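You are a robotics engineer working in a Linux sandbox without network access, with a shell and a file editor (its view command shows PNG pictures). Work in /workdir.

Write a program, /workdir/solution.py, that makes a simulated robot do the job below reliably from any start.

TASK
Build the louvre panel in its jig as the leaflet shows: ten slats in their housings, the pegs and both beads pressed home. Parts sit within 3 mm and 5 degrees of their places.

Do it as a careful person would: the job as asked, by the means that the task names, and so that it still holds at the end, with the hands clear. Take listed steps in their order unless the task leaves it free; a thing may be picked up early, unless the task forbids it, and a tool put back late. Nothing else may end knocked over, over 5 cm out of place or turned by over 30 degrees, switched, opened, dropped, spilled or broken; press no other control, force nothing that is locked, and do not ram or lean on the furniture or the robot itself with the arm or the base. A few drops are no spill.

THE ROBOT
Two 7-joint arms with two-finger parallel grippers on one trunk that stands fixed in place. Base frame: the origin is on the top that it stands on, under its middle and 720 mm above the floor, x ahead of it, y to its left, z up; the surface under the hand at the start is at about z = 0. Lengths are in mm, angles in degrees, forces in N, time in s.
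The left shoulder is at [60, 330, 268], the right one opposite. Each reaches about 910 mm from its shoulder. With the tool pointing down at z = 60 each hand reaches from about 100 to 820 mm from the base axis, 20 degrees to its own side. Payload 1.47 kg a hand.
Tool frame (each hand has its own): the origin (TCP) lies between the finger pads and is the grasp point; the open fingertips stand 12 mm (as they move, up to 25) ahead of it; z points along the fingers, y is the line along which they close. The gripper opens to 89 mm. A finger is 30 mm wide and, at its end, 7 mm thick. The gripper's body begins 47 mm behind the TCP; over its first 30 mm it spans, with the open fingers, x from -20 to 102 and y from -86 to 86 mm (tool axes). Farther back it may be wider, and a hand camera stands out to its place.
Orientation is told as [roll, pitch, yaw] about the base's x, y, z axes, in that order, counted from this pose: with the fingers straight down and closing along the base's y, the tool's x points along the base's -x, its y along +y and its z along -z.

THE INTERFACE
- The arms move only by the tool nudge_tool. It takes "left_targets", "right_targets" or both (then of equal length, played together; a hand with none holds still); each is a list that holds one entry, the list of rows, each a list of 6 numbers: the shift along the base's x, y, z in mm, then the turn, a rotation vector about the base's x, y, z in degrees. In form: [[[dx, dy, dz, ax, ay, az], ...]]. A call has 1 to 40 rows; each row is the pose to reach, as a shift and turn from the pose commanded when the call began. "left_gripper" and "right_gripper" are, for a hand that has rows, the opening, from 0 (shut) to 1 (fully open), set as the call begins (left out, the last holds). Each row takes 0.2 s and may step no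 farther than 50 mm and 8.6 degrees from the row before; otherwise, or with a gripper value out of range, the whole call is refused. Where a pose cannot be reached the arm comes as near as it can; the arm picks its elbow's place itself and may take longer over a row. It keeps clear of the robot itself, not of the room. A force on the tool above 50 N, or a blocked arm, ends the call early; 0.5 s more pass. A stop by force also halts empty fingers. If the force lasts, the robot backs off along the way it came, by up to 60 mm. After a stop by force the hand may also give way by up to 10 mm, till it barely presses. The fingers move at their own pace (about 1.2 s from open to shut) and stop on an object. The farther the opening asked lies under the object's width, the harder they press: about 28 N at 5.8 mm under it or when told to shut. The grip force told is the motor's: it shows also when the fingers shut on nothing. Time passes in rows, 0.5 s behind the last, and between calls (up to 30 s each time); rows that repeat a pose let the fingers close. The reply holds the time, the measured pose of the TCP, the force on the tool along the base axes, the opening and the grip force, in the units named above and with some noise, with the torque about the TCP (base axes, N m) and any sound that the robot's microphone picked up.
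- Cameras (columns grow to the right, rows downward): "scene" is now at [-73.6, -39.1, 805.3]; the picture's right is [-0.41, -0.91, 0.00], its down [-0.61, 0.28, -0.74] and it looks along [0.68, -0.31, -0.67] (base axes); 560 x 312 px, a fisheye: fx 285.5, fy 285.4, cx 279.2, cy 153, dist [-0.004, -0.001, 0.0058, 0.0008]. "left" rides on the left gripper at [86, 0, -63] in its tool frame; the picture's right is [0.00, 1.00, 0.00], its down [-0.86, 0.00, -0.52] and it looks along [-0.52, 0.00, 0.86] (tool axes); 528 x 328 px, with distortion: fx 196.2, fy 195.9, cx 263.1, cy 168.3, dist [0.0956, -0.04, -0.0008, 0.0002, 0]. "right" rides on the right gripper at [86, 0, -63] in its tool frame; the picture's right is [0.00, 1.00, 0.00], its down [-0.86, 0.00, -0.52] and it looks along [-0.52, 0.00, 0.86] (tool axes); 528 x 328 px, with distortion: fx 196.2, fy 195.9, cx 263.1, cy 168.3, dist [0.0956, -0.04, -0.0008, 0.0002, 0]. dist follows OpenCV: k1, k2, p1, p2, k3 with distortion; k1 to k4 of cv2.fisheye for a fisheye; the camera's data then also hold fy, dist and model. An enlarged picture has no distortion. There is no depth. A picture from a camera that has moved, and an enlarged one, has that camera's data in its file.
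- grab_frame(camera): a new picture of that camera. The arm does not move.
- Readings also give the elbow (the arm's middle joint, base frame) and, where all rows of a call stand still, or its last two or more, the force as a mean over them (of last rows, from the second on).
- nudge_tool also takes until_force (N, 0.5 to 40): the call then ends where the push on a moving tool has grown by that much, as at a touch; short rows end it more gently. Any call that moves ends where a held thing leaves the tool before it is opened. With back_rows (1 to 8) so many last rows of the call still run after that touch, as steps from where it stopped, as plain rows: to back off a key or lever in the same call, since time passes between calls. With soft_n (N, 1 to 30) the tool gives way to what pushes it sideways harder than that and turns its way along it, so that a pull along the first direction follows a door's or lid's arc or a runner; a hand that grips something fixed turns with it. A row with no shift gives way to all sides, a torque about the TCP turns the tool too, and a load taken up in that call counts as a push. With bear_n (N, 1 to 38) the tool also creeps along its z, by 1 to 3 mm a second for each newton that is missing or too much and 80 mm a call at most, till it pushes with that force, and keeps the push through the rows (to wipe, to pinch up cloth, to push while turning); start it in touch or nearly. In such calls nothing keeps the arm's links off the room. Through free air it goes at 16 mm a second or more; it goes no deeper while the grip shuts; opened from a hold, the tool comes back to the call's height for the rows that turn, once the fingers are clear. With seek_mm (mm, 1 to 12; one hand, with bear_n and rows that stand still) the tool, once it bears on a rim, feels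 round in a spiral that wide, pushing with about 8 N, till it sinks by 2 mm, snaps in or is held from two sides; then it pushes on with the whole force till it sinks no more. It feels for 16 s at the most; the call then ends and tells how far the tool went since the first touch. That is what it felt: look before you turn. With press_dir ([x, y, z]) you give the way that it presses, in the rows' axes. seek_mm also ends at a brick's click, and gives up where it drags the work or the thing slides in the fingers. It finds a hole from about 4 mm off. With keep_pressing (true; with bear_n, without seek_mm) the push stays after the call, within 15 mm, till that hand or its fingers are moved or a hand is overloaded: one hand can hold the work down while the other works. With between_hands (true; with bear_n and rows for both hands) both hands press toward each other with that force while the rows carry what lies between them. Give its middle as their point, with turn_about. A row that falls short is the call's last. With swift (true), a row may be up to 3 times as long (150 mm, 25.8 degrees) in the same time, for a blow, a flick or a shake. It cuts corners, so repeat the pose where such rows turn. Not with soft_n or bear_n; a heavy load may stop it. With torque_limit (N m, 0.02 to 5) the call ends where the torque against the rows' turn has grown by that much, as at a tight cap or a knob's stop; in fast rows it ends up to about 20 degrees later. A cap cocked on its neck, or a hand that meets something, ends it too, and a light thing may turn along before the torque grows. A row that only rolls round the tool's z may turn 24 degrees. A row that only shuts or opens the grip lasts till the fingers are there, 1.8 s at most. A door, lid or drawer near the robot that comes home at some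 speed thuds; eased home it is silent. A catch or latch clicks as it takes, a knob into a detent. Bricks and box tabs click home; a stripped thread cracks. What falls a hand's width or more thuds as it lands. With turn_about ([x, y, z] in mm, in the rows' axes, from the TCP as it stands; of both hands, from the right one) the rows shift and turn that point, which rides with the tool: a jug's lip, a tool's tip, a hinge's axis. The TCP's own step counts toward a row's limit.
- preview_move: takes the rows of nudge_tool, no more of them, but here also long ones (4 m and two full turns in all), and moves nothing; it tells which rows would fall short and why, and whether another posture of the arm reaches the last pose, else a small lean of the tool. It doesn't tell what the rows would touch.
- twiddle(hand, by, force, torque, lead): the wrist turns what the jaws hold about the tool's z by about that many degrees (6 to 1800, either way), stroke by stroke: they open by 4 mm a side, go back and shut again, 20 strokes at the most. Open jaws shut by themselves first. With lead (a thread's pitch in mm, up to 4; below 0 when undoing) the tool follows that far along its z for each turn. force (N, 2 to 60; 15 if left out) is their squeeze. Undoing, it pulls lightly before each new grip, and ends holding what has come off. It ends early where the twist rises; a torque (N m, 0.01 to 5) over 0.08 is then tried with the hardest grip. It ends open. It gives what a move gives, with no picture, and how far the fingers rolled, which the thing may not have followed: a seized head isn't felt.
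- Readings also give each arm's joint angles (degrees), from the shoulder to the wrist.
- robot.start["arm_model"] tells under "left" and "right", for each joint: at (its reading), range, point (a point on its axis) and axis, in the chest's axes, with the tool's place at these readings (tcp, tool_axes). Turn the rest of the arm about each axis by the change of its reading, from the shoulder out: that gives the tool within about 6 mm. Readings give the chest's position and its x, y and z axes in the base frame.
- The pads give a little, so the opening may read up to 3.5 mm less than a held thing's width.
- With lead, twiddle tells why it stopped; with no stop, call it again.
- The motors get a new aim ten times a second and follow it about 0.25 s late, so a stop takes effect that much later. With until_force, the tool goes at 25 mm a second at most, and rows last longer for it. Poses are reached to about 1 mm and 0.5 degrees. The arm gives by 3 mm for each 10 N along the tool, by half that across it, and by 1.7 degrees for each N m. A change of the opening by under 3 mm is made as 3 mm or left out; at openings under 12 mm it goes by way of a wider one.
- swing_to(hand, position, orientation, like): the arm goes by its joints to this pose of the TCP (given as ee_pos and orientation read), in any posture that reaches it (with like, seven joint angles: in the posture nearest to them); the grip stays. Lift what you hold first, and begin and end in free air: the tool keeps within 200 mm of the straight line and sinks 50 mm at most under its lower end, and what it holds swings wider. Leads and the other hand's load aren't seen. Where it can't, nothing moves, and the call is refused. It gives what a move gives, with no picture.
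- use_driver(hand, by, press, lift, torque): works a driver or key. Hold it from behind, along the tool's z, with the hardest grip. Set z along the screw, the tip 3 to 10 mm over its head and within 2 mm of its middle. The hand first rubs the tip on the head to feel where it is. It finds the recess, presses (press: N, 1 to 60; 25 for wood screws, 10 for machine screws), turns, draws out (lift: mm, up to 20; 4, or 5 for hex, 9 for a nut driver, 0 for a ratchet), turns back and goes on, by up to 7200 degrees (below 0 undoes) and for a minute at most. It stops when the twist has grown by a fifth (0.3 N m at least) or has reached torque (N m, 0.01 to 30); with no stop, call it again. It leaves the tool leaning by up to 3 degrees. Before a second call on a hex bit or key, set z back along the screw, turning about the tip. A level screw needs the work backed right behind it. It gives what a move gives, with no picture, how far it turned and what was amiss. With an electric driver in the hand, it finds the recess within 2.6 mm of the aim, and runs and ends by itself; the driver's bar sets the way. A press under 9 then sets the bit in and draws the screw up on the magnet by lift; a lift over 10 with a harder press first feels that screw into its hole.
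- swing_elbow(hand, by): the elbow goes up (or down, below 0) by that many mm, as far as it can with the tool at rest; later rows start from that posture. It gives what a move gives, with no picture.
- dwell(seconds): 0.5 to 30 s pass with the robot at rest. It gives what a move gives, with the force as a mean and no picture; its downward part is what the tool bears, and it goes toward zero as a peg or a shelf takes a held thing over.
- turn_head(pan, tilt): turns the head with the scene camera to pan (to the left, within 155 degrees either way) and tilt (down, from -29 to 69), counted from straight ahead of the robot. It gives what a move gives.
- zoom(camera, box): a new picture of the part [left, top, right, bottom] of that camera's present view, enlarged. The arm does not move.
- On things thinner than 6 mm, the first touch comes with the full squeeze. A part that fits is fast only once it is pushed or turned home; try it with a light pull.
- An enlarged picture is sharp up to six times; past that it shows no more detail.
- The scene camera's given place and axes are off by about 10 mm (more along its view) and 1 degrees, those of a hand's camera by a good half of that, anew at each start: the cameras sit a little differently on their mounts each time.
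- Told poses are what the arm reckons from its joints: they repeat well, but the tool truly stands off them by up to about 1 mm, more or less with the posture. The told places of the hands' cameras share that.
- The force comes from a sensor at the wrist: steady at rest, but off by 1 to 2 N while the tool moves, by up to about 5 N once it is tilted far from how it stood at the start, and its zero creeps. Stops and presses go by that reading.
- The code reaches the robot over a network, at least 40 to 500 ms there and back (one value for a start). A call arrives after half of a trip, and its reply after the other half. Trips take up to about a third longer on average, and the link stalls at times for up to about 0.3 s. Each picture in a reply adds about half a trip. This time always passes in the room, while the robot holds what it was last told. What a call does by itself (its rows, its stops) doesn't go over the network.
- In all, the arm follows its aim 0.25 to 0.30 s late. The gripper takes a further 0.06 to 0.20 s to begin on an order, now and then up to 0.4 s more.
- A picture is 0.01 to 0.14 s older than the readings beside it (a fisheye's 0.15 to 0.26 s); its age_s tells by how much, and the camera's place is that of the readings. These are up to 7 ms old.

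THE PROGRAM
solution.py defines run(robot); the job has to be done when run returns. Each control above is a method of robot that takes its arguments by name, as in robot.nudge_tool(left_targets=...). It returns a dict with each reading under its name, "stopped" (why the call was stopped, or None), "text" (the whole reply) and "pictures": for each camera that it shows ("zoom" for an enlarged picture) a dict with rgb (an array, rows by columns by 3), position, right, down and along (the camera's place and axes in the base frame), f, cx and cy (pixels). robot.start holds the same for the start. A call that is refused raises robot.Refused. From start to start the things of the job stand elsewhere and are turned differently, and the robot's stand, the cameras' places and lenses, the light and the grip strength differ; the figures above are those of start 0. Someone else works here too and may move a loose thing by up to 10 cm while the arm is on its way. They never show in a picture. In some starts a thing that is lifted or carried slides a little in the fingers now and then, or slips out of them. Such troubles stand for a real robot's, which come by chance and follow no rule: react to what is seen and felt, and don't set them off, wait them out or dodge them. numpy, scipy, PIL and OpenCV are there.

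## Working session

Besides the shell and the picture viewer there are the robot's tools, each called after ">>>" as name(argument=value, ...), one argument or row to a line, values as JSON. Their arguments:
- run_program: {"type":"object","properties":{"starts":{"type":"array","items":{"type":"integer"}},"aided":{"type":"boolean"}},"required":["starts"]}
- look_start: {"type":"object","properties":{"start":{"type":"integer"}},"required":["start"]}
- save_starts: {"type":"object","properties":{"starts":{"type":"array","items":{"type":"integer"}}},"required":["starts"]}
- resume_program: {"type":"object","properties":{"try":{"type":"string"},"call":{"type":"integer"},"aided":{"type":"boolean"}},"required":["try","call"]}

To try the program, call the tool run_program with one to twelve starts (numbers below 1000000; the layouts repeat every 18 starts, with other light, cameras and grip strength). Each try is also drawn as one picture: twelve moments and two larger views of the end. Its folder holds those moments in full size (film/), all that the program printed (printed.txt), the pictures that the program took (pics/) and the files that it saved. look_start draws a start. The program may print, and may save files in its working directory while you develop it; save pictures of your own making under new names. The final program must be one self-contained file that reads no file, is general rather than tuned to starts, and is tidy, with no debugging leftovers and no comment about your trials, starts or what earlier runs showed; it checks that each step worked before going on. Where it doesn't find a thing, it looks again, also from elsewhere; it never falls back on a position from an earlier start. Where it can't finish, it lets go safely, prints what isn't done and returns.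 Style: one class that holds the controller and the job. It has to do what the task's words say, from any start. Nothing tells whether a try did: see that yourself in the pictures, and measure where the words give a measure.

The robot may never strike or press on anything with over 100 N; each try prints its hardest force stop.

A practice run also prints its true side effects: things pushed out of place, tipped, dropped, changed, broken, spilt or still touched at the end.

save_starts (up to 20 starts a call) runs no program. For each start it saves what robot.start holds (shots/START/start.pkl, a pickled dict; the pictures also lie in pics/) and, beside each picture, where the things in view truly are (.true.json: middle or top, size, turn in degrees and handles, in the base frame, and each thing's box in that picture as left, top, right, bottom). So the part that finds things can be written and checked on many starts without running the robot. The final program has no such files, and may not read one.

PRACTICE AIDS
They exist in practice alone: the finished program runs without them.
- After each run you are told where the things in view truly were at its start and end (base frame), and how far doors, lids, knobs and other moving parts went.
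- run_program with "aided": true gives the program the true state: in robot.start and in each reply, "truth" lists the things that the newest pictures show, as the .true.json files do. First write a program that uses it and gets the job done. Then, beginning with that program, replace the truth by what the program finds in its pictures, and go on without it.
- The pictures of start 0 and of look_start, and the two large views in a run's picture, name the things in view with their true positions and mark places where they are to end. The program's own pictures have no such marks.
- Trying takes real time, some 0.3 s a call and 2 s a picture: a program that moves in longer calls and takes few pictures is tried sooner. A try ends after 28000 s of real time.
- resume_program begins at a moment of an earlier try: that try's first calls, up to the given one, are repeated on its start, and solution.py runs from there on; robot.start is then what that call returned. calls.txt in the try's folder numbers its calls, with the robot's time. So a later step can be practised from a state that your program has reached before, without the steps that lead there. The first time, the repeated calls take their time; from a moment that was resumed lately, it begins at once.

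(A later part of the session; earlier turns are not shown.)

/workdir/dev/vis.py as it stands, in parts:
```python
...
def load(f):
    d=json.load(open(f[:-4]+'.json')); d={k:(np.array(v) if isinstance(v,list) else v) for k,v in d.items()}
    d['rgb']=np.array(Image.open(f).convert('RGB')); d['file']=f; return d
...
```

```bash
cd /workdir && cat dev/base.py dev/aided1.py dev/h.py
```

```text
import numpy as np, json
from scipy.spatial.transform import Rotation as Rot
np.set_printoptions(precision=2,suppress=True,linewidth=200)
DOWN=np.diag([-1.,1,-1])
def rot(v): return Rot.from_rotvec(np.radians(np.asarray(v,float))).as_matrix()
def rvec(R): return np.degrees(Rot.from_matrix(R).as_rotvec())
def pose(p=(0,0,0),R=np.eye(3)):
    T=np.eye(4); T[:3,:3]=R; T[:3,3]=p; return T
def tool(p,yaw,tilt=(0,0,0)): return pose(p,rot(tilt)@rot([0,0,yaw])@DOWN)
def shifted(T,d):
    T=T.copy(); T[:3,3]+=d; return T
CAMP=np.array([86,0,-63.]); CAMR=np.array([0,1.,0]); CAMD=np.array([-.856,0,-.517]); CAMA=np.array([-.517,0,.856])
class B:
    def __init__(s,robot):
        s.r=robot; s.s=robot.start; s.aim={h:s.at(h) for h in('left','right')}; s.n={h:1 for h in s.aim}
    def at(s,h): return pose(s.s[h+'_ee_pos'],Rot.from_euler('xyz',s.s[h+'_orientation'],degrees=True).as_matrix()@DOWN)
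    def p(s,h): return np.array(s.s[h+'_ee_pos'])
    def F(s,h): return np.array(s.s[h+'_contact_force'])
    def rep(s,h,tag=''):
        r=s.s
        extra=[l for l in r['text'].split('\n') if not l.startswith(('left','right','chest','head','clock','stopped'))]
        print(tag,h[0],r[h+'_ee_pos'],r[h+'_orientation'],'F',r[h+'_contact_force'],'T',r[h+'_torque'],'w',r[h+'_grip_width'],r[h+'_gripper_force'],'J',np.round(r[h+'_joint angles']).astype(int).tolist(),(r['stopped'] or '')[:90].replace('stopped in ','').replace('the force on the tool changed by as much as was asked','TOUCH')[:60],extra or '')
    def split(s,h,T):
        R=T[:3,:3]; z=R[:,2]; ax=np.cross([0,0,-1],z); n=np.linalg.norm(ax)
        sw=ax/max(n,1e-9)*np.degrees(np.arctan2(n,-z[2])); M=rot(-sw)@R@DOWN
        yaw=np.degrees(np.arctan2(M[1,0],M[0,0])); W=T[:3,3]-150*z
        az=np.degrees(np.arctan2(W[1]-(330 if h=='left' else -330),W[0]-60))
        return np.r_[sw,(yaw-az)%360+az]
    def go(s,h,*Ts,step=45,hold=0,grip=None,tag='',free=True,**kw):
        path=[]; A=s.aim[h]
        for T in Ts or [A]:
            a,b=s.split(h,A),s.split(h,T); d=T[:3,3]-A[:3,3]
            n=max(1,int(np.ceil(max(np.linalg.norm(d)/step,(np.linalg.norm((b-a)[:3])+abs(b[3]-a[3]))/8))))
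            for t in np.arange(1,n+1)/n:
                c=a+(b-a)*t; path.append(tool(A[:3,3]+d*t,c[3],c[:3]))
            A=T
        path+=[path[-1]]*hold
        while path:
            A=s.aim[h]; rows=[]
            for T in path[:40]:
                rv=rvec(T[:3,:3]@A[:3,:3].T)
                if np.linalg.norm(rv)>165: break
                rows.append([float(v) for v in np.r_[T[:3,3]-A[:3,3],rv]])
            a={h+'_targets':[rows]}; a.update(kw)
            if grip is not None: a[h+'_gripper']=min(1,grip/88.8)
            s.s=s.r.nudge_tool(**a); end=path[len(rows)-1]; path=path[len(rows):]
            M=s.at(h)
            if s.s['stopped'] and 'lies on the row' in s.s['stopped']:
                d=end[:3,3]-A[:3,3]; d/=np.linalg.norm(d); s.aim[h]=shifted(A,d*(d@(M[:3,3]-A[:3,3]))); s.n[h]=min(s.n[h],1); break
            if s.s['stopped'] or 'bear_n' in kw or 'soft_n' in kw:
                s.aim[h]=M; s.n[h]=0; break
            s.aim[h]=end.copy()
            if free and np.linalg.norm(s.F(h)[:2])<2 and s.F(h)[2]<1.5:
                s.n[h]+=1; k=1/min(s.n[h],8)
                s.aim[h]=pose(end[:3,3]+k*(M[:3,3]-end[:3,3]),rot(k*rvec(M[:3,:3]@end[:3,:3].T))@end[:3,:3])
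        s.rep(h,tag); return s.s
    def by(s,h,d,**kw): return s.go(h,shifted(s.aim[h],d),**kw)
    def shot(s,h,pts=(),w=120):
        r=s.r.grab_frame(camera=h)
        for X in pts: s.zoomat(h,X,w)
        return r
    def zoomat(b,h,X,w):
        T=b.at(h); v=T[:3,:3].T@(np.array(X,float)-T[:3,3])-CAMP
        x,y=v@CAMR/(v@CAMA),v@CAMD/(v@CAMA); r=x*x+y*y; g=1+.0956*r-.04*r*r
        u,v=263+196*x*g,168+196*y*g; hh=w*328/528
        u=min(max(u,w/2),528-w/2); v=min(max(v,hh/2),328-hh/2)
        return b.r.zoom(camera=h,box=[u-w/2,v-hh/2,u+w/2,v+hh/2])
def tr(r,*n): print([(t['name'],t['centre'],t['yaw'],t['tilt']) for t in r['truth'] if any(k in t['name'] for k in n)])
def run(robot):
    import sys; sys.stdout=open('log.txt','w',buffering=1)
    b=B(robot); seen={}
    print([ (h,robot.start[h+'_ee_pos'],robot.start[h+'_joint angles']) for h in('left','right')])
    def look(h):
        r=b.shot(h); return r['truth']
    def things(t,n): return [x for x in t if n in x['name']]
    def near(t,n,p):
        c=[x for x in things(t,n) if 'hinge' not in x['name']]
        if n in('peg','slat') and not any(np.linalg.norm(np.array(x['centre'])[:2]-p[:2])<20 for x in c): return None
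        return min(c,key=lambda x:np.linalg.norm(np.array(x['centre'])[:2]-p[:2])) if c else None
    def short(x): return x and (x['name'],x['centre'],x.get('yaw'),x.get('tilt'))
    park={'left':tool([350,480,300],180),'right':tool([350,-480,300],180)}
    b.go('left',park['left'],grip=88.8)
    allt=[]
    for y in(-600,-400,-200,0):
        b.go('right',tool([470,y,300],180,[0,-25,0]),grip=88.8); allt+=look('right')
    sl=things(robot.start['truth']+allt,'slat')
    F=np.array([max(t['centre'][0] for t in sl)-110,min(t['centre'][1] for t in sl)-245,0.]); print('F',F)
    def calib(h):
        for yaw,d,z in((180,[0,0],190),(90,[-30,-40],150),(270,[-30,40],150),(180,[-60,-100],130),(180,[-60,100],130)):
            b.go(h,tool(F+[d[0],d[1],z],yaw)); look(h)
        yaw=40 if h=='left' else 320
        b.go(h,tool(F+[0,0,190],yaw)); look(h)
        b.go(h,tool(F+[0,0,190],180))
    calib('right')
    b.go('right',park['right'])
    for y in(400,200,0):
        b.go('left',tool([470,y,300],180,[0,-25,0])); look('left')
    calib('left')
    b.go('left',park['left'])
    def lost(r,tag):
        if r['stopped'] and 'left the tool' in r['stopped']:
            print('!!LOST',tag,r['stopped']); t=look(h); b.by(h,[0,0,120],grip=60); print('!!',[short(x) for x in look(h) if tag in x['name']]); return True
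    def natural(h,p,yaw):
        az=np.degrees(np.arctan2(p[1]-(330 if h=='left' else -330),p[0]-60))
        return yaw if abs((yaw-az)%360-180)<=90 else yaw+180
    def pick(h,name,guess,zoff,open_,lift=50):
        b.go(h,tool([guess[0],guess[1],170],180),grip=open_)
        t=near(look(h),name,np.array(guess,float)); print('PICK',short(t))
        if t is None and name=='peg': t=dict(name='peg',centre=[guess[0],guess[1],39],yaw=0,tilt=0)
        if t is None or t['tilt']>5: return None
        for k in range(2):
            c=np.array(t['centre'],float); yaw=180 if name=='peg' else natural(h,c,t['yaw']-(0 if name=='bead' else 90) if name!='stile' else t['yaw'])
            b.go(h,tool(c+[0,0,zoff+45],yaw)); t2=near(look(h),name,c)
            if t2 is None or t2['centre']==t['centre']: break
            print('!!MOVED',short(t),short(t2)); t=t2
            if t['tilt']>5: return None
        b.go(h,tool(c+[0,0,zoff],yaw),step=15)
        r=b.go(h,grip=0,tag='grip',free=False)
        if r[h+'_grip_width']<3: print('!!MISSED'); b.by(h,[0,0,80],grip=open_); return None
        e=b.p(h)-c
        if lost(b.by(h,[0,0,lift],step=15,tag='lift'),name): return None
        return t,yaw,e
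    def inhand(h,name,want):
        t=near(look(h),name,np.array(want,float))
        if t:
            d=np.array(t['centre'])-want
            print('!!SLID' if np.abs(d).max()>1.9 else 'inhand',name,d,t['yaw'],t['tilt'])
            return d
        return np.zeros(3)
    h='right'
    g=pick(h,'stile',F+[163,0,0],22,60,45)
    if g:
        yaw=g[1]+(90-g[0]['yaw']); C=F+[82,0,32]
        if not lost(b.go(h,tool(C+[0,0,22+45],yaw)),'stile') and not lost(b.go(h,tool(C+[0,0,22+20],yaw),step=15),'stile'):
            d=inhand(h,'stile',C+[0,0,20]); b.by(h,[-d[0],-d[1],0])
            b.by(h,[0,0,-25],step=2,until_force=6,tag='place'); b.go(h,grip=50,free=False); b.by(h,[0,0,80])
    else: return
    for guess,sy in(([-30,-353],1),([-50,-440],-1)):
        g=pick(h,'rail',F+np.r_[guess,0],22,56,50)
        if not g: return
        C=F+[0,170*sy,32]
        if lost(b.go(h,tool(C+[0,0,22+50],180)),'rail') or lost(b.go(h,tool(C+[0,0,22+38],180),step=15),'rail'): return
        d=inhand(h,'rail',C+[0,0,38]); b.by(h,[-d[0],-d[1],0])
        b.by(h,[0,0,-42],step=2,until_force=6,tag='place'); b.go(h,grip=50,free=False); b.by(h,[0,0,80])
    for i,(sx,sy) in enumerate(((1,1),(-1,1),(1,-1),(-1,-1))):
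        g=pick(h,'peg',F+[140,-332-36*i,0],35.5,26,45)
        if not g: continue
        C=F+[82*sx,170*sy,39]
        if lost(b.go(h,tool(C+[0,0,35.5+45],180)),'peg') or lost(b.go(h,tool(C+[0,0,35.5+35],180),step=15),'peg'): continue
        d=inhand(h,'peg',C+[0,0,35])
        b.by(h,[0,0,-24],step=2,until_force=5,tag='touch')
        b.go(h,hold=10,bear_n=10,seek_mm=3,tag='seek')
        b.go(h,grip=26,free=False); b.by(h,[0,0,60]); b.go(h)
        b.go(h,tool(C+[0,0,85],180),grip=0);b.go(h,tool(C+[0,0,65],180))
        b.by(h,[0,0,-25],step=2,until_force=3,tag='touch')
        b.go(h,hold=20,bear_n=35,soft_n=2,tag='press')
        b.by(h,[0,0,70]); b.go(h)
    b.go(h,tool(F+[0,-200,200],180)); b.go(h,park[h]); h='left'
    u=np.array([0,1,1])/2**.5
    for n in range(10):
        if abs(b.s[h+'_joint angles'][2])>25: b.s=robot.swing_elbow(hand=h,by=40); b.rep(h,'swing')
        k=9-n; off=34.1
        g=pick(h,'slat',F+[110 if n>4 else -60,245+47*(n%5),0],off,20,50)
        if not g: continue
        C=F+[g[2][0],-126+28*k,33]; print('elbow',b.s[h+'_elbow']); TL=[-45,0,0]
        if lost(b.go(h,tool(C+u*(off+75),180,TL)),'slat') or lost(b.go(h,tool(C+u*(off+48),180,TL),step=10),'slat'): continue
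        d=inhand(h,'slat',F+[0,-126+28*k,33]+u*48)
        b.go(h,tool(C+u*(off+(26 if n==0 else 15)),180,TL),step=2,until_force=5,tag='in')
        b.go(h,grip=11,tag='open',free=False)
        b.by(h,u*45,step=10)
        print('seated',short(near(look(h),'slat',C)))
        b.by(h,[0,30,50])
    b.go(h,park[h]); h='right'
    for y,x in((-236,77),(-290,-77)):
        g=pick(h,'bead',F+[25,y,0],26.1,42,60)
        if not g: continue
        C=F+[x,0,50]
        if lost(b.go(h,tool(C+[0,0,26+36],-90)),'bead') or lost(b.go(h,tool(C+[0,0,26+14],-90),step=15),'bead'): continue
        d=inhand(h,'bead',C+[0,0,14])
        b.by(h,[0,0,-18],step=2,until_force=5,tag='touch')
        b.go(h,grip=42,tag='open',free=False); b.by(h,[0,0,50])
        b.go(h,tool(C+[0,0,50],-90),grip=0); b.by(h,[0,0,-28],step=2,until_force=3,tag='touch')
        b.go(h,hold=20,bear_n=36,soft_n=2,tag='press'); b.by(h,[0,0,70]); b.go(h)
    b.go(h,tool(F+[0,0,250],180)); print([short(x) for x in look(h)])
import sys,os,glob,json,pickle,time
import numpy as np
from PIL import Image
np.set_printoptions(precision=2,suppress=True,linewidth=200)
src=''.join(open(f).read() for f in sorted(glob.glob('/workdir/src/[a-y]_*.py')))
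open('/tmp/lv.py','w').write(src); sys.path.insert(0,'/tmp')
from lv import *
CAM=np.eye(4); CAM[:3,:3]=np.array([[0,1,0],[-.856,0,-.517],[-.517,0,.856]]).T; CAM[:3,3]=[86,0,-63]
def loadpic(f):
    d=json.load(open(f[:-4]+'.json')); d={k:(np.array(v) if isinstance(v,list) else v) for k,v in d.items()}
    d['rgb']=np.array(Image.open(f).convert('RGB')); return d
def loadview(L,f,hand=None,opening=88.8):
    p=loadpic(f); T=frame(p['position']); T[:3,:3]=np.c_[p['right'],p['down'],p['along']]
    v=L.make_view(hand or ('left' if 'left' in os.path.basename(f) else 'right'),p,T@inv(CAM),opening); v.file=f; return v
def overlay(L,view,things,scale=2,crop=None,colors=((255,0,255),(0,0,255),(255,0,0),(0,200,0))):
    im=cv2.resize(view.image.clip(0,255).astype(np.uint8),None,fx=scale,fy=scale,interpolation=cv2.INTER_CUBIC)
    al=[]
    for i,(t,e) in enumerate(zip(things,L.visible(things,view))):
        if not len(e): continue
        P=apply(t.pose,e[:,0]); W=e[:,1]@t.pose[:3,:3].T
        a=(L.project(view,P-W*.7)[0]+.5)*scale-.5; b=(L.project(view,P+W*.7)[0]+.5)*scale-.5; al.append(a)
        for p,q in zip(a,b): cv2.line(im,tuple((p*16).astype(int)),tuple((q*16).astype(int)),colors[i%len(colors)],1,cv2.LINE_AA,4)
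    if crop is not None and al:
        al=np.concatenate(al); lo=np.maximum(al.min(0)-crop,0).astype(int); hi=(al.max(0)+crop).astype(int); im=im[lo[1]:hi[1],lo[0]:hi[0]]
    return im
def sheet(ims,out,W=1600):
    rows=[];cur=[];w=0
    for im in ims:
        if im.shape[1]>W: im=cv2.resize(im,None,fx=W/im.shape[1],fy=W/im.shape[1],interpolation=cv2.INTER_AREA)
        if w+im.shape[1]>W: rows.append(cur);cur=[];w=0
        cur.append(im);w+=im.shape[1]+2
    rows.append(cur); H=sum(max(i.shape[0] for i in r)+2 for r in rows); S=np.zeros((H,W,3),np.uint8); y=0
    for r in rows:
        x=0
        for im in r: S[y:y+im.shape[0],x:x+im.shape[1]]=im[:,:W-x]; x+=im.shape[1]+2
        y+=max(i.shape[0] for i in r)+2
    Image.fromarray(S).save(out)
def six(T): return np.r_[T[:3,3],turn_of(T)]
def nominalF(start):
    k=start%18; return np.array([497,-127,0.])+{4:[0,-100,0],17:[0,-100,0],14:[0,-50,0],10:[-50,250,0]}.get(k,[0,0,0])
```

```bash
cd /workdir && cat dev/t1.py dev/t4.py dev/t6.py dev/t8.py; cat solution.py | tail -30; ls runs; python3 -c "
import pickle,json
d=pickle.load(open('shots/0/start.pkl','rb'))
print(d.keys()); print(json.dumps(d['arm_model']['left'],default=str)[:2500])"
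```

```text
from h import *
def setup(st):
    L=Louvre.__new__(Louvre); L.mount={h:np.eye(4) for h in('left','right')}
    J=frame(nominalF(st))
    L.things=[Record(shape=JIG,pose=J),Record(shape=HINGE_STILE,pose=J@frame([-82,0,32],[0,0,90])),Record(shape=HOLDERS,pose=J),Record(shape=BOARD,pose=J)]
    L.cast={h:np.zeros(2) for h in L.mount}; L.jig=L.things[0]
    return L
if __name__=='__main__':
  for d in sorted(glob.glob('runs/016_start*')):
    st=int(d.split('start')[1]); 
    for h,sl in(('right',slice(3,11)),('left',slice(3,10))):
        L=setup(st); t0=time.time()
        vs=[loadview(L,f) for f in sorted(glob.glob(d+'/pics/*_%s.png'%h))[sl]]
        q=L.align(L.things[:2],vs,[20,20,3,.3,.3,3],(10,6,4,2,1,.5,.5),mount=h)
        print(st,h,'q %.2f'%q,six(L.things[0].pose)-np.r_[nominalF(st),0,0,0],six(L.mount[h]),'%.1fs'%(time.time()-t0))
        if st==19 and h=='right':
            for t in L.things[2:]: t.pose=L.things[0].pose
            sheet([overlay(L,v,L.things,1.15) for v in (vs[1],vs[2],vs[3],vs[5])],'pics/t1.png')
from t3 import *
def calibrated(d,hands=('right','left')):
    st=int(d.split('start')[1]); L=setup(st); V={}
    for h,sl in(('right',slice(3,11)),('left',slice(3,10))):
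        fs=sorted(glob.glob(d+'/pics/*_%s.png'%h)); V[h]=fs
        if h in hands: vs=[loadview(L,f) for f in fs[sl]]; L.align(L.things[:2],vs,[20,20,.05,.02,.02,3],(10,6,4,2,1,.5,.5),mount=h); L.balance(vs)
    for t in L.things[2:]: t.pose=L.things[0].pose
    J=L.things[0].pose
    mk=lambda s,p,yaw=0: Record(shape=s,pose=J@frame(p,[0,0,yaw]))
    L.parts=[mk(STILE,[163,0,32],90)]+[mk(RAIL,[-30,y,32]) for y in(-353,-425)]+[mk(BEAD,[25,y,26]) for y in(-236,-290)]+[Record(shape=PEG,pose=J@frame([140,-332-36*i,39],[0,-90,0])) for i in range(4)]+[mk(SLAT,[x,245+47*i,33]) for x in(-60,110) for i in range(5)]
    L.things+=L.parts
    return L,V
if __name__=='__main__':
  acc=defaultdict(list)
  for d in sorted(glob.glob('runs/016_start*')):
    L,V=calibrated(d); J=L.things[0].pose
    vr=[loadview(L,f) for f in V['right'][1:5]]; vl=[loadview(L,f) for f in V['left'][1:4]]
    out=[]
    for p in L.parts:
        vs=vl if p.shape is SLAT else vr; P=p.pose
        q=L.align([p],vs,[3,3,1,1,1,2],(2,1,.5)); out.append('%s %.2f %s'%(p.shape.name[:4],q,np.round(six(p.pose@inv(P))[3:],1) if 0 else np.round(p.pose[:3,3]-P[:3,3],1)))
        if q>.45: residuals(L,[p],vs,acc)
    if d[-2:] in('19','24'): print(d,'; '.join(out))
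    else: print(d,' '.join(o.split()[1] for o in out))
    residuals(L,L.things[2:4],vr+vl,acc,2)
    if d.endswith('24'): sheet([overlay(L,vr[1],L.things[2:],2.2)[50:800,300:1400],overlay(L,vl[1],L.things[2:],2.2)[50:800,450:940]],'pics/t4.png')
  report(acc,100)
from t4 import *
ims=[]
for d in sorted(glob.glob('runs/016_start*')):
    L,V=calibrated(d); J=L.things[0].pose
    L.things.append(Record(shape=shape('table',[((-600,238),(-500,700),(-30,0))]),pose=J))
    vr=[loadview(L,f) for f in V['right'][1:5]]
    lost=[]
    for p in L.parts[:9]:
        q=L.align([p],vr,[3,3,1,1,1,2],(2,1,.5))
        if q<.35: lost.append(p); p.pose=None
    for p in lost:
        t0=time.time(); q=L.search(p,vr,J@box((-200,260),(-560,560),(-5,100)))
        print(d,p.shape.name,'%.2f'%q,None if p.pose is None else np.r_[p.pose[:3,3],Rotation.from_matrix(p.pose[:3,:3]).as_euler('xyz',degrees=True)],'%.1fs'%(time.time()-t0))
        if p.pose is not None: ims.append(overlay(L,vr[1 if p.shape is RAIL else 2],[p],1.3,crop=25))
sheet(ims,'pics/t6.png')
from t4 import *
for d in sorted(glob.glob('runs/016_start*'))+sorted(glob.glob('runs/015_start*')):
  st=int(d.split('start')[1]); out=[]
  for h,k in(('right',3),('right',4),('left',3)):
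    L=setup(st); j=Record(shape=LOADED_JIG,pose=None); L.things=[j]
    vs=[loadview(L,f) for f in sorted(glob.glob(d+'/pics/*_%s.png'%h))[k:k+1]]
    t0=time.time(); q=L.search(j,vs,box((250,750),(-700,700),(14,22)))
    q2=L.align(L.things,vs,[10,10,10,1,1,3],(6,4,2,1,.5)) if q else 0
    out.append('%.2f %.2f %s'%(q,q2,q and (six(j.pose)-np.r_[nominalF(st),0,0,0]).round().astype(int)))
  print(st,*out,'%.1fs'%(time.time()-t0))
    def zoomat(b,h,X,w):
        T=b.at(h); v=T[:3,:3].T@(np.array(X,float)-T[:3,3])-CAMP
        x,y=v@CAMR/(v@CAMA),v@CAMD/(v@CAMA); r=x*x+y*y; g=1+.0956*r-.04*r*r
        u,v=263+196*x*g,168+196*y*g; hh=w*328/528
        u=min(max(u,w/2),528-w/2); v=min(max(v,hh/2),328-hh/2)
        return b.r.zoom(camera=h,box=[u-w/2,v-hh/2,u+w/2,v+hh/2])
def tr(r,*n): print([(t['name'],t['centre'],t['yaw'],t['tilt']) for t in r['truth'] if any(k in t['name'] for k in n)])
def run(robot):
    import sys; sys.stdout=open('log.txt','w',buffering=1)
    b=B(robot)
    C=np.array([520,0,140.])
    def T(h,dx,back,yaw=180,lean=45):
        s=1 if h=='left' else -1
        t=tool(C+[dx,0,0],yaw,[-lean*s,0,0]); return shifted(t,-t[:3,2]*back)
    b.go('left',T('left',0,120),grip=36); b.go('right',T('right',0,120),grip=50)
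    b.go('left',T('left',0,15),tag='L')
    for dx in (-80,-60,-45,-36,45):
        b.go('right',T('right',dx,90)); 
        g=T('right',dx,15); A=b.aim['right']
        print(robot.preview_move(right_targets=[[[float(v) for v in np.r_[g[:3,3]-A[:3,3],0,0,0]]]])['text'][:300])
        b.go('right',g,step=10,tag='dx %d want %s'%(dx,g[:3,3])); print('   leftF',b.F('left'),b.p('left'))
        if dx==-45: b.shot('right'); b.shot('left'); robot.grab_frame(camera='scene')
        b.go('right',T('right',dx,90))
    # peg style: left holds across, right comes along left's x
    b.go('right',T('right',0,130),grip=26)
    L=T('left',0,20,yaw=90); b.go('left',L,grip=8,tag='L peg')
    for gap in (30,15,8,3):
        g=T('right',0,15+25+gap); b.go('right',g,step=10,tag='gap %d want %s'%(gap,g[:3,3])); print('   leftF',b.F('left'),b.p('left'))
    b.shot('right'); b.shot('left'); robot.grab_frame(camera='scene')
    b.go('right',T('right',0,130))
006_start1
007_start1
008_start1
009_start1
010_start1
011_start1
012_start1
013_start1
014_start1
015_start1
015_start12
015_start13
015_start14
015_start15
015_start2
015_start3
015_start4
015_start6
015_start7
015_start8
015_start9
016_start0
016_start10
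016_start11
016_start16
016_start17
016_start19
016_start24
016_start25
016_start30
016_start5
017_start1
018_start1
019_start1
dict_keys(['stopped', 'text', 'clock', 'left_ee_pos', 'left_orientation', 'left_contact_force', 'left_torque', 'left_grip_width', 'left_gripper_force', 'left_joint angles', 'left_elbow', 'right_ee_pos', 'right_orientation', 'right_contact_force', 'right_torque', 'right_grip_width', 'right_gripper_force', 'right_joint angles', 'right_elbow', 'chest position', 'chest axes', 'head pan, tilt', 'pictures', 'arm_model'])
{"at": [37.33, -23.58, -16.92, 129.86, -6.91, 73.04, -156.12], "range": [[-175.0, 175.0], [-116.0, 118.0], [-175.0, 175.0], [-3.0, 181.0], [-175.0, 175.0], [-95.0, 178.0], [-175.0, 175.0]], "point": [[60.0, 330.0, 0.0], [60.0, 330.0, 0.0], [-33.2, 401.1, 268.6], [12.7, 385.3, 288.7], [336.7, 252.6, 261.6], [336.7, 252.6, 261.6], [406.0, 221.9, 164.5]], "axis": [[0.0, 0.0, -1.0], [0.6064, 0.7952, 0.0], [0.3181, -0.2426, -0.9165], [0.3681, 0.9225, -0.1164], [-0.8745, 0.386, 0.2936], [0.4034, 0.915, -0.0013], [0.0024, 0.0004, 1.0]], "slides": [false, false, false, false, false, false, false], "tcp": [405.6, 221.9, 14.7], "tool_axes": [[-1.0, -0.0015, 0.0024], [-0.0015, 1.0, -0.0004], [-0.0024, -0.0004, -1.0]]}
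```

View /workdir/start0/pics/000_scene.png

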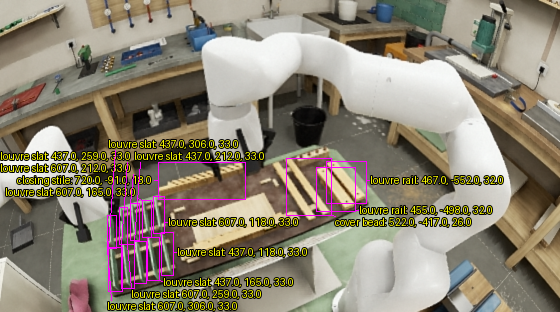

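```bash
cd /workdir && ls runs/016_start25/pics | head -80 | tr '\n' ' '; cat dev/mont.py; ls runs/016_start25; python3 dev/mont.py pics/m.png 3 1 $(ls runs/016_start25/pics/*_right.png | sed -n '2,7p') $(ls runs/016_start25/pics/*_left.png | sed -n '2,4p')
```

```text
000_left.json 000_left.png 000_right.json 000_right.png 000_scene.json 000_scene.png 007_right.json 007_right.png 009_right.json 009_right.png 012_right.json 012_right.png 014_right.json 014_right.png 016_right.json 016_right.png 019_right.json 019_right.png 023_right.json 023_right.png 025_right.json 025_right.png 028_right.json 028_right.png 031_right.json 031_right.png 036_left.json 036_left.png 038_left.json 038_left.png 041_left.json 041_left.png 043_left.json 043_left.png 045_left.json 045_left.png 049_left.json 049_left.png 051_left.json 051_left.png 054_left.json 054_left.png 056_left.json 056_left.png 062_right.json 062_right.png 064_right.json 064_right.png 072_right.json 072_right.png 079_right.json 079_right.png 081_right.json 081_right.png 089_right.json 089_right.png 096_right.json 096_right.png 099_right.json 099_right.png 106_right.json 106_right.png 113_right.json 113_right.png 115_right.json 115_right.png 122_right.json 122_right.png 137_right.json 137_right.png 139_right.json 139_right.png 146_right.json 146_right.png 161_right.json 161_right.png 163_right.json 163_right.png 170_right.json 170_right.png import sys,glob
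from PIL import Image, ImageDraw
def mont(fs,out,cols=3,scale=1.0,label=True):
    ims=[Image.open(f).convert('RGB') for f in fs]
    w=int(max(i.width for i in ims)*scale); h=int(max(i.height for i in ims)*scale)
    rows=(len(ims)+cols-1)//cols
    W=Image.new('RGB',(w*cols,h*rows))
    for i,(f,im) in enumerate(zip(fs,ims)):
        im=im.resize((int(im.width*scale),int(im.height*scale)),Image.LANCZOS)
        if label: ImageDraw.Draw(im).text((3,3),f.split('/')[-1],fill=(255,0,255))
        W.paste(im,((i%cols)*w,(i//cols)*h))
    W.save(out)
if __name__=='__main__':
    mont(sys.argv[4:],sys.argv[1],int(sys.argv[2]),float(sys.argv[3]))
calls.txt
film
film.png
log.txt
pics
printed.txt
solution.py
```

View /workdir/pics/m.png

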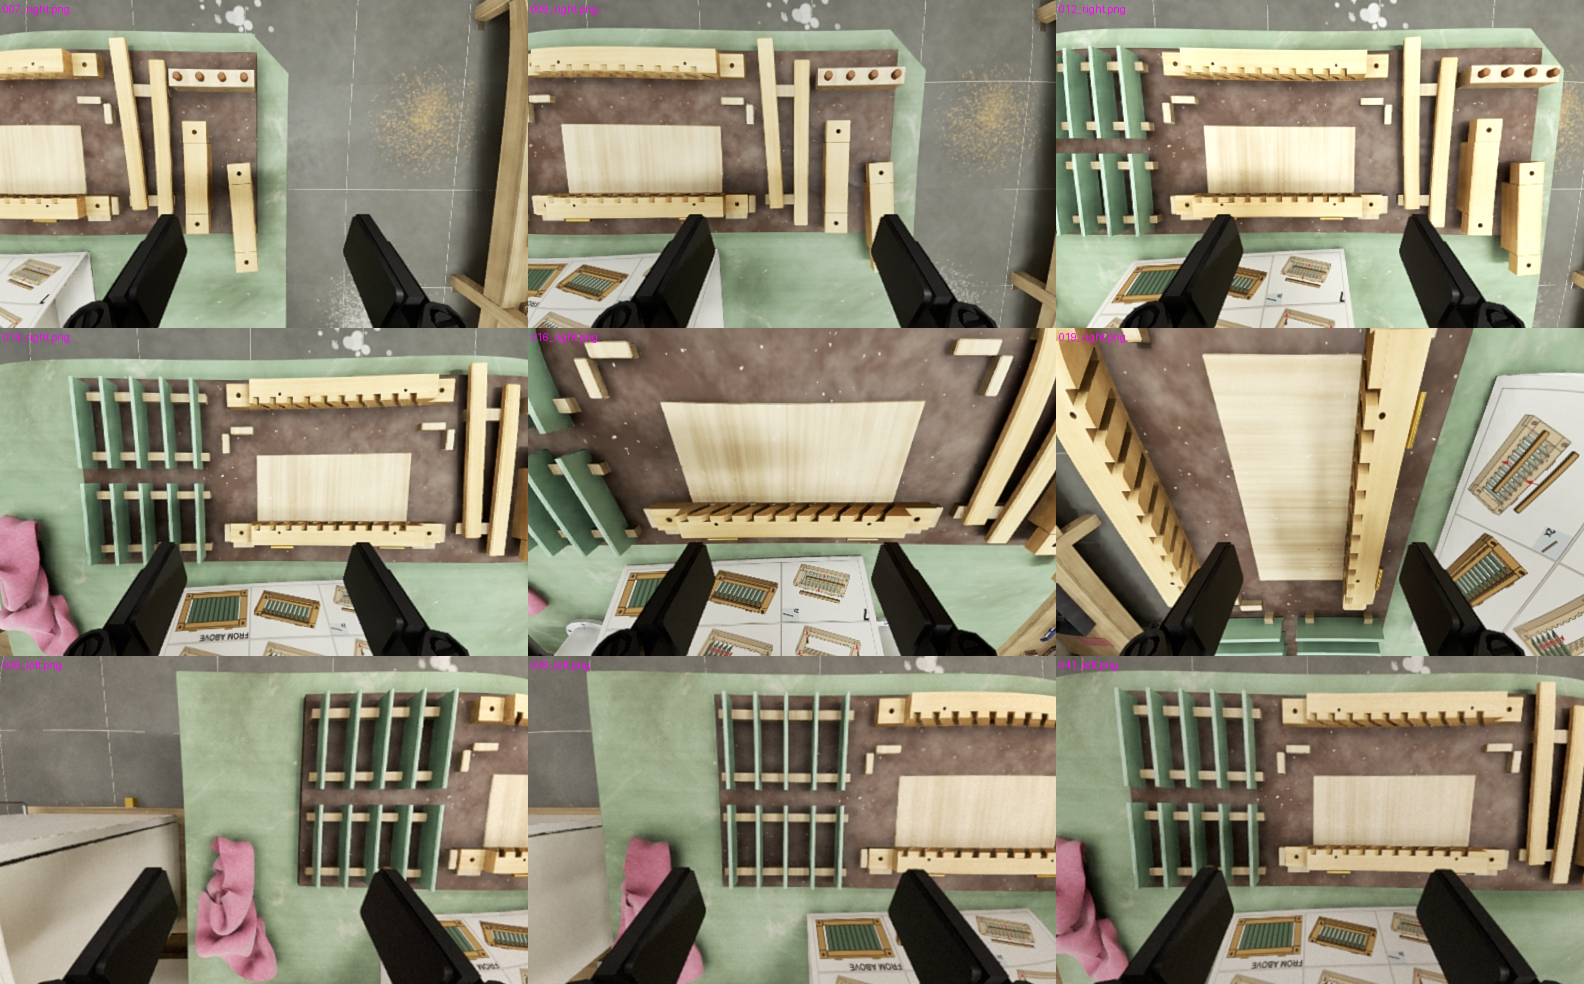

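```bash
cd /workdir && python3 - <<'E'
import json,glob,sys
sys.path.insert(0,'dev')
from h import *
for s in range(18):
    seen={}
    for f in glob.glob(f'shots/{s}/pics/*.true.json'):
        d=json.load(open(f)); d=d if isinstance(d,list) else d.get('things',d)
        for t in d:
            if not any(k in t['name'] for k in('slat','peg','rail','bead','stile')): seen[t['name']]={k:v for k,v in t.items() if k not in('box','name')}
    print(s,seen)
E
tail -5 runs/016_start10/printed.txt | cut -c1-600; grep -c . runs/016_start10/log.txt
```

```text
0 {}
1 {}
2 {}
3 {}
4 {}
5 {}
6 {}
7 {}
8 {}
9 {}
10 {}
11 {}
12 {}
13 {}
14 {}
15 {}
16 {}
17 {}
54
```

```bash
cd /workdir && python3 dev/mont.py pics/m.png 4 0.72 $(for s in 0 1 2 3 4 5 6 7 8 9 10 11 12 13 14 15 16 17; do echo shots/$s/pics/000_scene.png; done)
```

```text
(no output)
```

View /workdir/pics/m.png

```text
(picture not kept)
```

```bash
cd /workdir && python3 - <<'E'
import pickle
for s in range(18):
    d=pickle.load(open(f'shots/{s}/start.pkl','rb'))
    print(s,d['left_ee_pos'],round(d['left_joint angles'][6]),d['right_ee_pos'],round(d['right_joint angles'][6]),d['left_orientation'][2],d['right_orientation'][2])
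E
grep -h -i "snap\|heard" runs/016_start24/log.txt | cut -c1-330 | head -5; grep -h "^seek\|^touch\|^place" runs/016_start24/log.txt | cut -c1-260 | head -12; grep -h "LOST" runs/016_start*/log.txt | cut -c1-300 | head -2
```

```text
0 [405.5, 221.9, 282.6] -156 [362.9, -147.9, 371.9] -140 0.1 0.0
1 [355.4, 163.7, 358.5] -139 [356.1, -162.4, 324.6] -139 0.0 0.1
2 [427.6, 176.7, 270.4] -154 [364.0, -144.2, 342.0] -139 0.0 0.0
3 [358.4, 157.6, 326.5] -138 [414.2, -206.4, 294.0] -138 0.1 0.1
4 [453.9, 91.7, 279.9] -149 [338.1, -197.9, 354.4] -138 0.0 0.1
5 [345.0, 184.7, 345.9] -142 [437.7, -151.2, 267.1] -141 0.3 0.1
6 [417.8, 199.5, 315.8] -155 [404.9, -224.3, 332.9] -139 0.3 0.1
7 [446.4, 235.9, 279.0] -147 [417.6, -200.4, 263.0] -138 0.0 0.0
8 [436.8, 153.7, 268.8] -152 [407.0, -219.5, 330.5] -139 0.2 0.1
9 [360.5, 153.2, 362.8] -139 [411.7, -211.1, 279.7] -138 0.1 0.0
10 [222.4, 321.7, 341.0] -135 [462.3, 27.2, 326.8] -137 0.0 -0.1
11 [361.1, 150.8, 330.8] -138 [424.4, -184.8, 305.9] -139 0.0 0.0
12 [438.1, 681.2, 316.8] 137 [421.1, -192.2, 302.9] -138 0.0 0.0
13 [368.8, 131.4, 326.1] -138 [370.2, -127.2, 349.8] -139 -0.1 0.0
14 [378.9, 99.4, 369.1] -144 [446.4, -238.8, 265.4] -139 0.0 0.0
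15 [438.7, 680.6, 308.5] 138 [437.3, -153.0, 263.8] -141 0.0 0.1
16 [371.9, 122.7, 337.5] -138 [420.4, -192.8, 296.2] -139 0.1 0.0
17 [384.5, 74.2, 350.7] -141 [375.2, -270.6, 334.5] -139 0.0 0.1
press r [578.5, 42.4, 83.8] [-0.7, 1.0, 179.9] F [-0.4, -0.9, 35.1] T [0.06, 0.01, 0.01] w 0.0 21.4 J [20, 43, 21, 83, -17, 56, 46]  ['heard: snap']
press r [414.0, 42.1, 83.6] [-0.3, 0.9, -179.9] F [-1.6, -2.5, 36.9] T [-0.04, -0.01, -0.01] w 0.0 21.7 J [18, 22, 30, 118, -16, 43, 58]  ['heard: snap']
press r [578.5, -297.3, 83.6] [0.1, 0.9, -179.9] F [-0.6, -0.2, 33.9] T [0.08, -0.04, 0.0] w 0.0 21.3 J [-7, 20, 12, 117, -6, 42, 8]  ['heard: snap']
press r [413.8, -297.0, 83.7] [0.1, 0.9, 179.9] F [-0.7, 0.0, 36.2] T [0.06, -0.05, 0.0] w 0.0 22.0 J [-8, -7, 14, 152, 3, 34, 3]  ['heard: snap']
press r [574.3, -126.5, 83.1] [0.9, 0.0, -89.6] F [-1.0, -1.3, 36.4] T [0.04, 0.01, -0.01] w 0.0 21.9 J [0, 28, 24, 108, -15, 47, -58]  ['heard: snap']
place r [579.0, -126.9, 53.7] [-0.2, 0.0, -90.2] F [0.4, -0.4, -1.8] T [0.05, 0.07, 0.01] w 36.0 28.4 J [-7, 34, 32, 106, -24, 47, -53] row 13 (right hand): TOUCH; the 
place r [498.4, 42.0, 70.3] [0.0, -0.2, -179.9] F [-0.8, -0.3, 0.5] T [0.0, 0.07, 0.0] w 39.7 27.3 J [12, 36, 33, 101, -24, 50, 55] row 14 (right hand): TOUCH; the 
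place r [498.0, -297.3, 69.0] [0.1, 0.1, -179.9] F [-0.8, 0.0, 0.4] T [-0.02, -0.06, -0.01] w 39.7 27.4 J [-19, 10, 23, 135, -7, 36, 9] row 14 (right hand): TOUCH; the 
touch r [579.8, 43.0, 102.9] [0.0, 0.1, 179.9] F [0.1, -0.4, 0.0] T [0.05, 0.02, 0.0] w 12.8 27.8 J [19, 42, 23, 80, -17, 61, 45] row 6 (right hand): TOUCH; the  
seek r [579.6, 43.7, 86.5] [0.4, 0.6, 179.9] F [-0.5, -0.8, 0.4] T [0.07, -0.02, 0.02] w 12.8 27.6 J [20, 44, 22, 81, -18, 59, 46] row 11 (right hand): it sank and bears again, or is held fro ['the right tool went since the first touch: [-0.2, 0.4, -6.9]']
touch r [579.3, 43.4, 96.3] [0.0, 0.0, 179.9] F [-0.1, -0.5, 1.0] T [0.06, -0.01, 0.0] w 0.0 22.9 J [20, 43, 22, 80, -17, 60, 45] row 6 (right hand): TOUCH; the  
touch r [414.6, 42.9, 93.3] [0.0, 0.0, 180.0] F [-0.5, -0.3, -0.2] T [-0.04, -0.08, 0.0] w 12.8 27.3 J [17, 22, 31, 116, -15, 46, 57] row 11 (right hand): TOUCH; the 
seek r [415.3, 43.3, 86.2] [0.3, -0.1, 180.0] F [-0.6, -0.7, 0.0] T [0.1, -0.04, -0.01] w 12.8 27.8 J [17, 22, 31, 116, -16, 46, 58] row 11 (right hand): it sank and bears again, or is held fro ['the right tool went since the first touch: [0.2, 0.0, -6.1]']
touch r [414.8, 42.5, 96.8] [-0.2, 0.1, 180.0] F [-0.5, -0.6, 0.6] T [0.03, -0.02, 0.0] w 0.0 22.2 J [17, 21, 31, 117, -15, 46, 57] row 6 (right hand): TOUCH; the  
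touch r [579.6, -296.7, 102.8] [0.1, -0.2, 180.0] F [-0.2, -0.5, -0.1] T [0.05, -0.03, 0.0] w 12.8 27.9 J [-8, 19, 13, 115, -6, 47, 8] row 6 (right hand): TOUCH; the  
seek r [580.8, -296.4, 86.1] [0.5, -0.1, -180.0] F [-1.0, -0.9, 0.8] T [0.08, -0.06, 0.01] w 12.8 27.3 J [-8, 21, 12, 115, -7, 45, 8] row 11 (right hand): it sank and bears again, or is held fro ['the right tool went since the first touch: [1.0, 0.2, -7.1]']
touch r [579.3, -297.3, 96.5] [0.0, 0.0, -180.0] F [-0.7, -0.6, 0.7] T [0.06, -0.01, 0.0] w 0.0 22.4 J [-8, 20, 12, 115, -6, 46, 8] row 6 (right hand): TOUCH; the  
!!LOST bead stopped in row 4 (right hand): the held thing left the tool; the commanded pose is now the measured one
!!LOST slat stopped in row 4 (left hand): the held thing left the tool; the commanded pose is now the measured one
```

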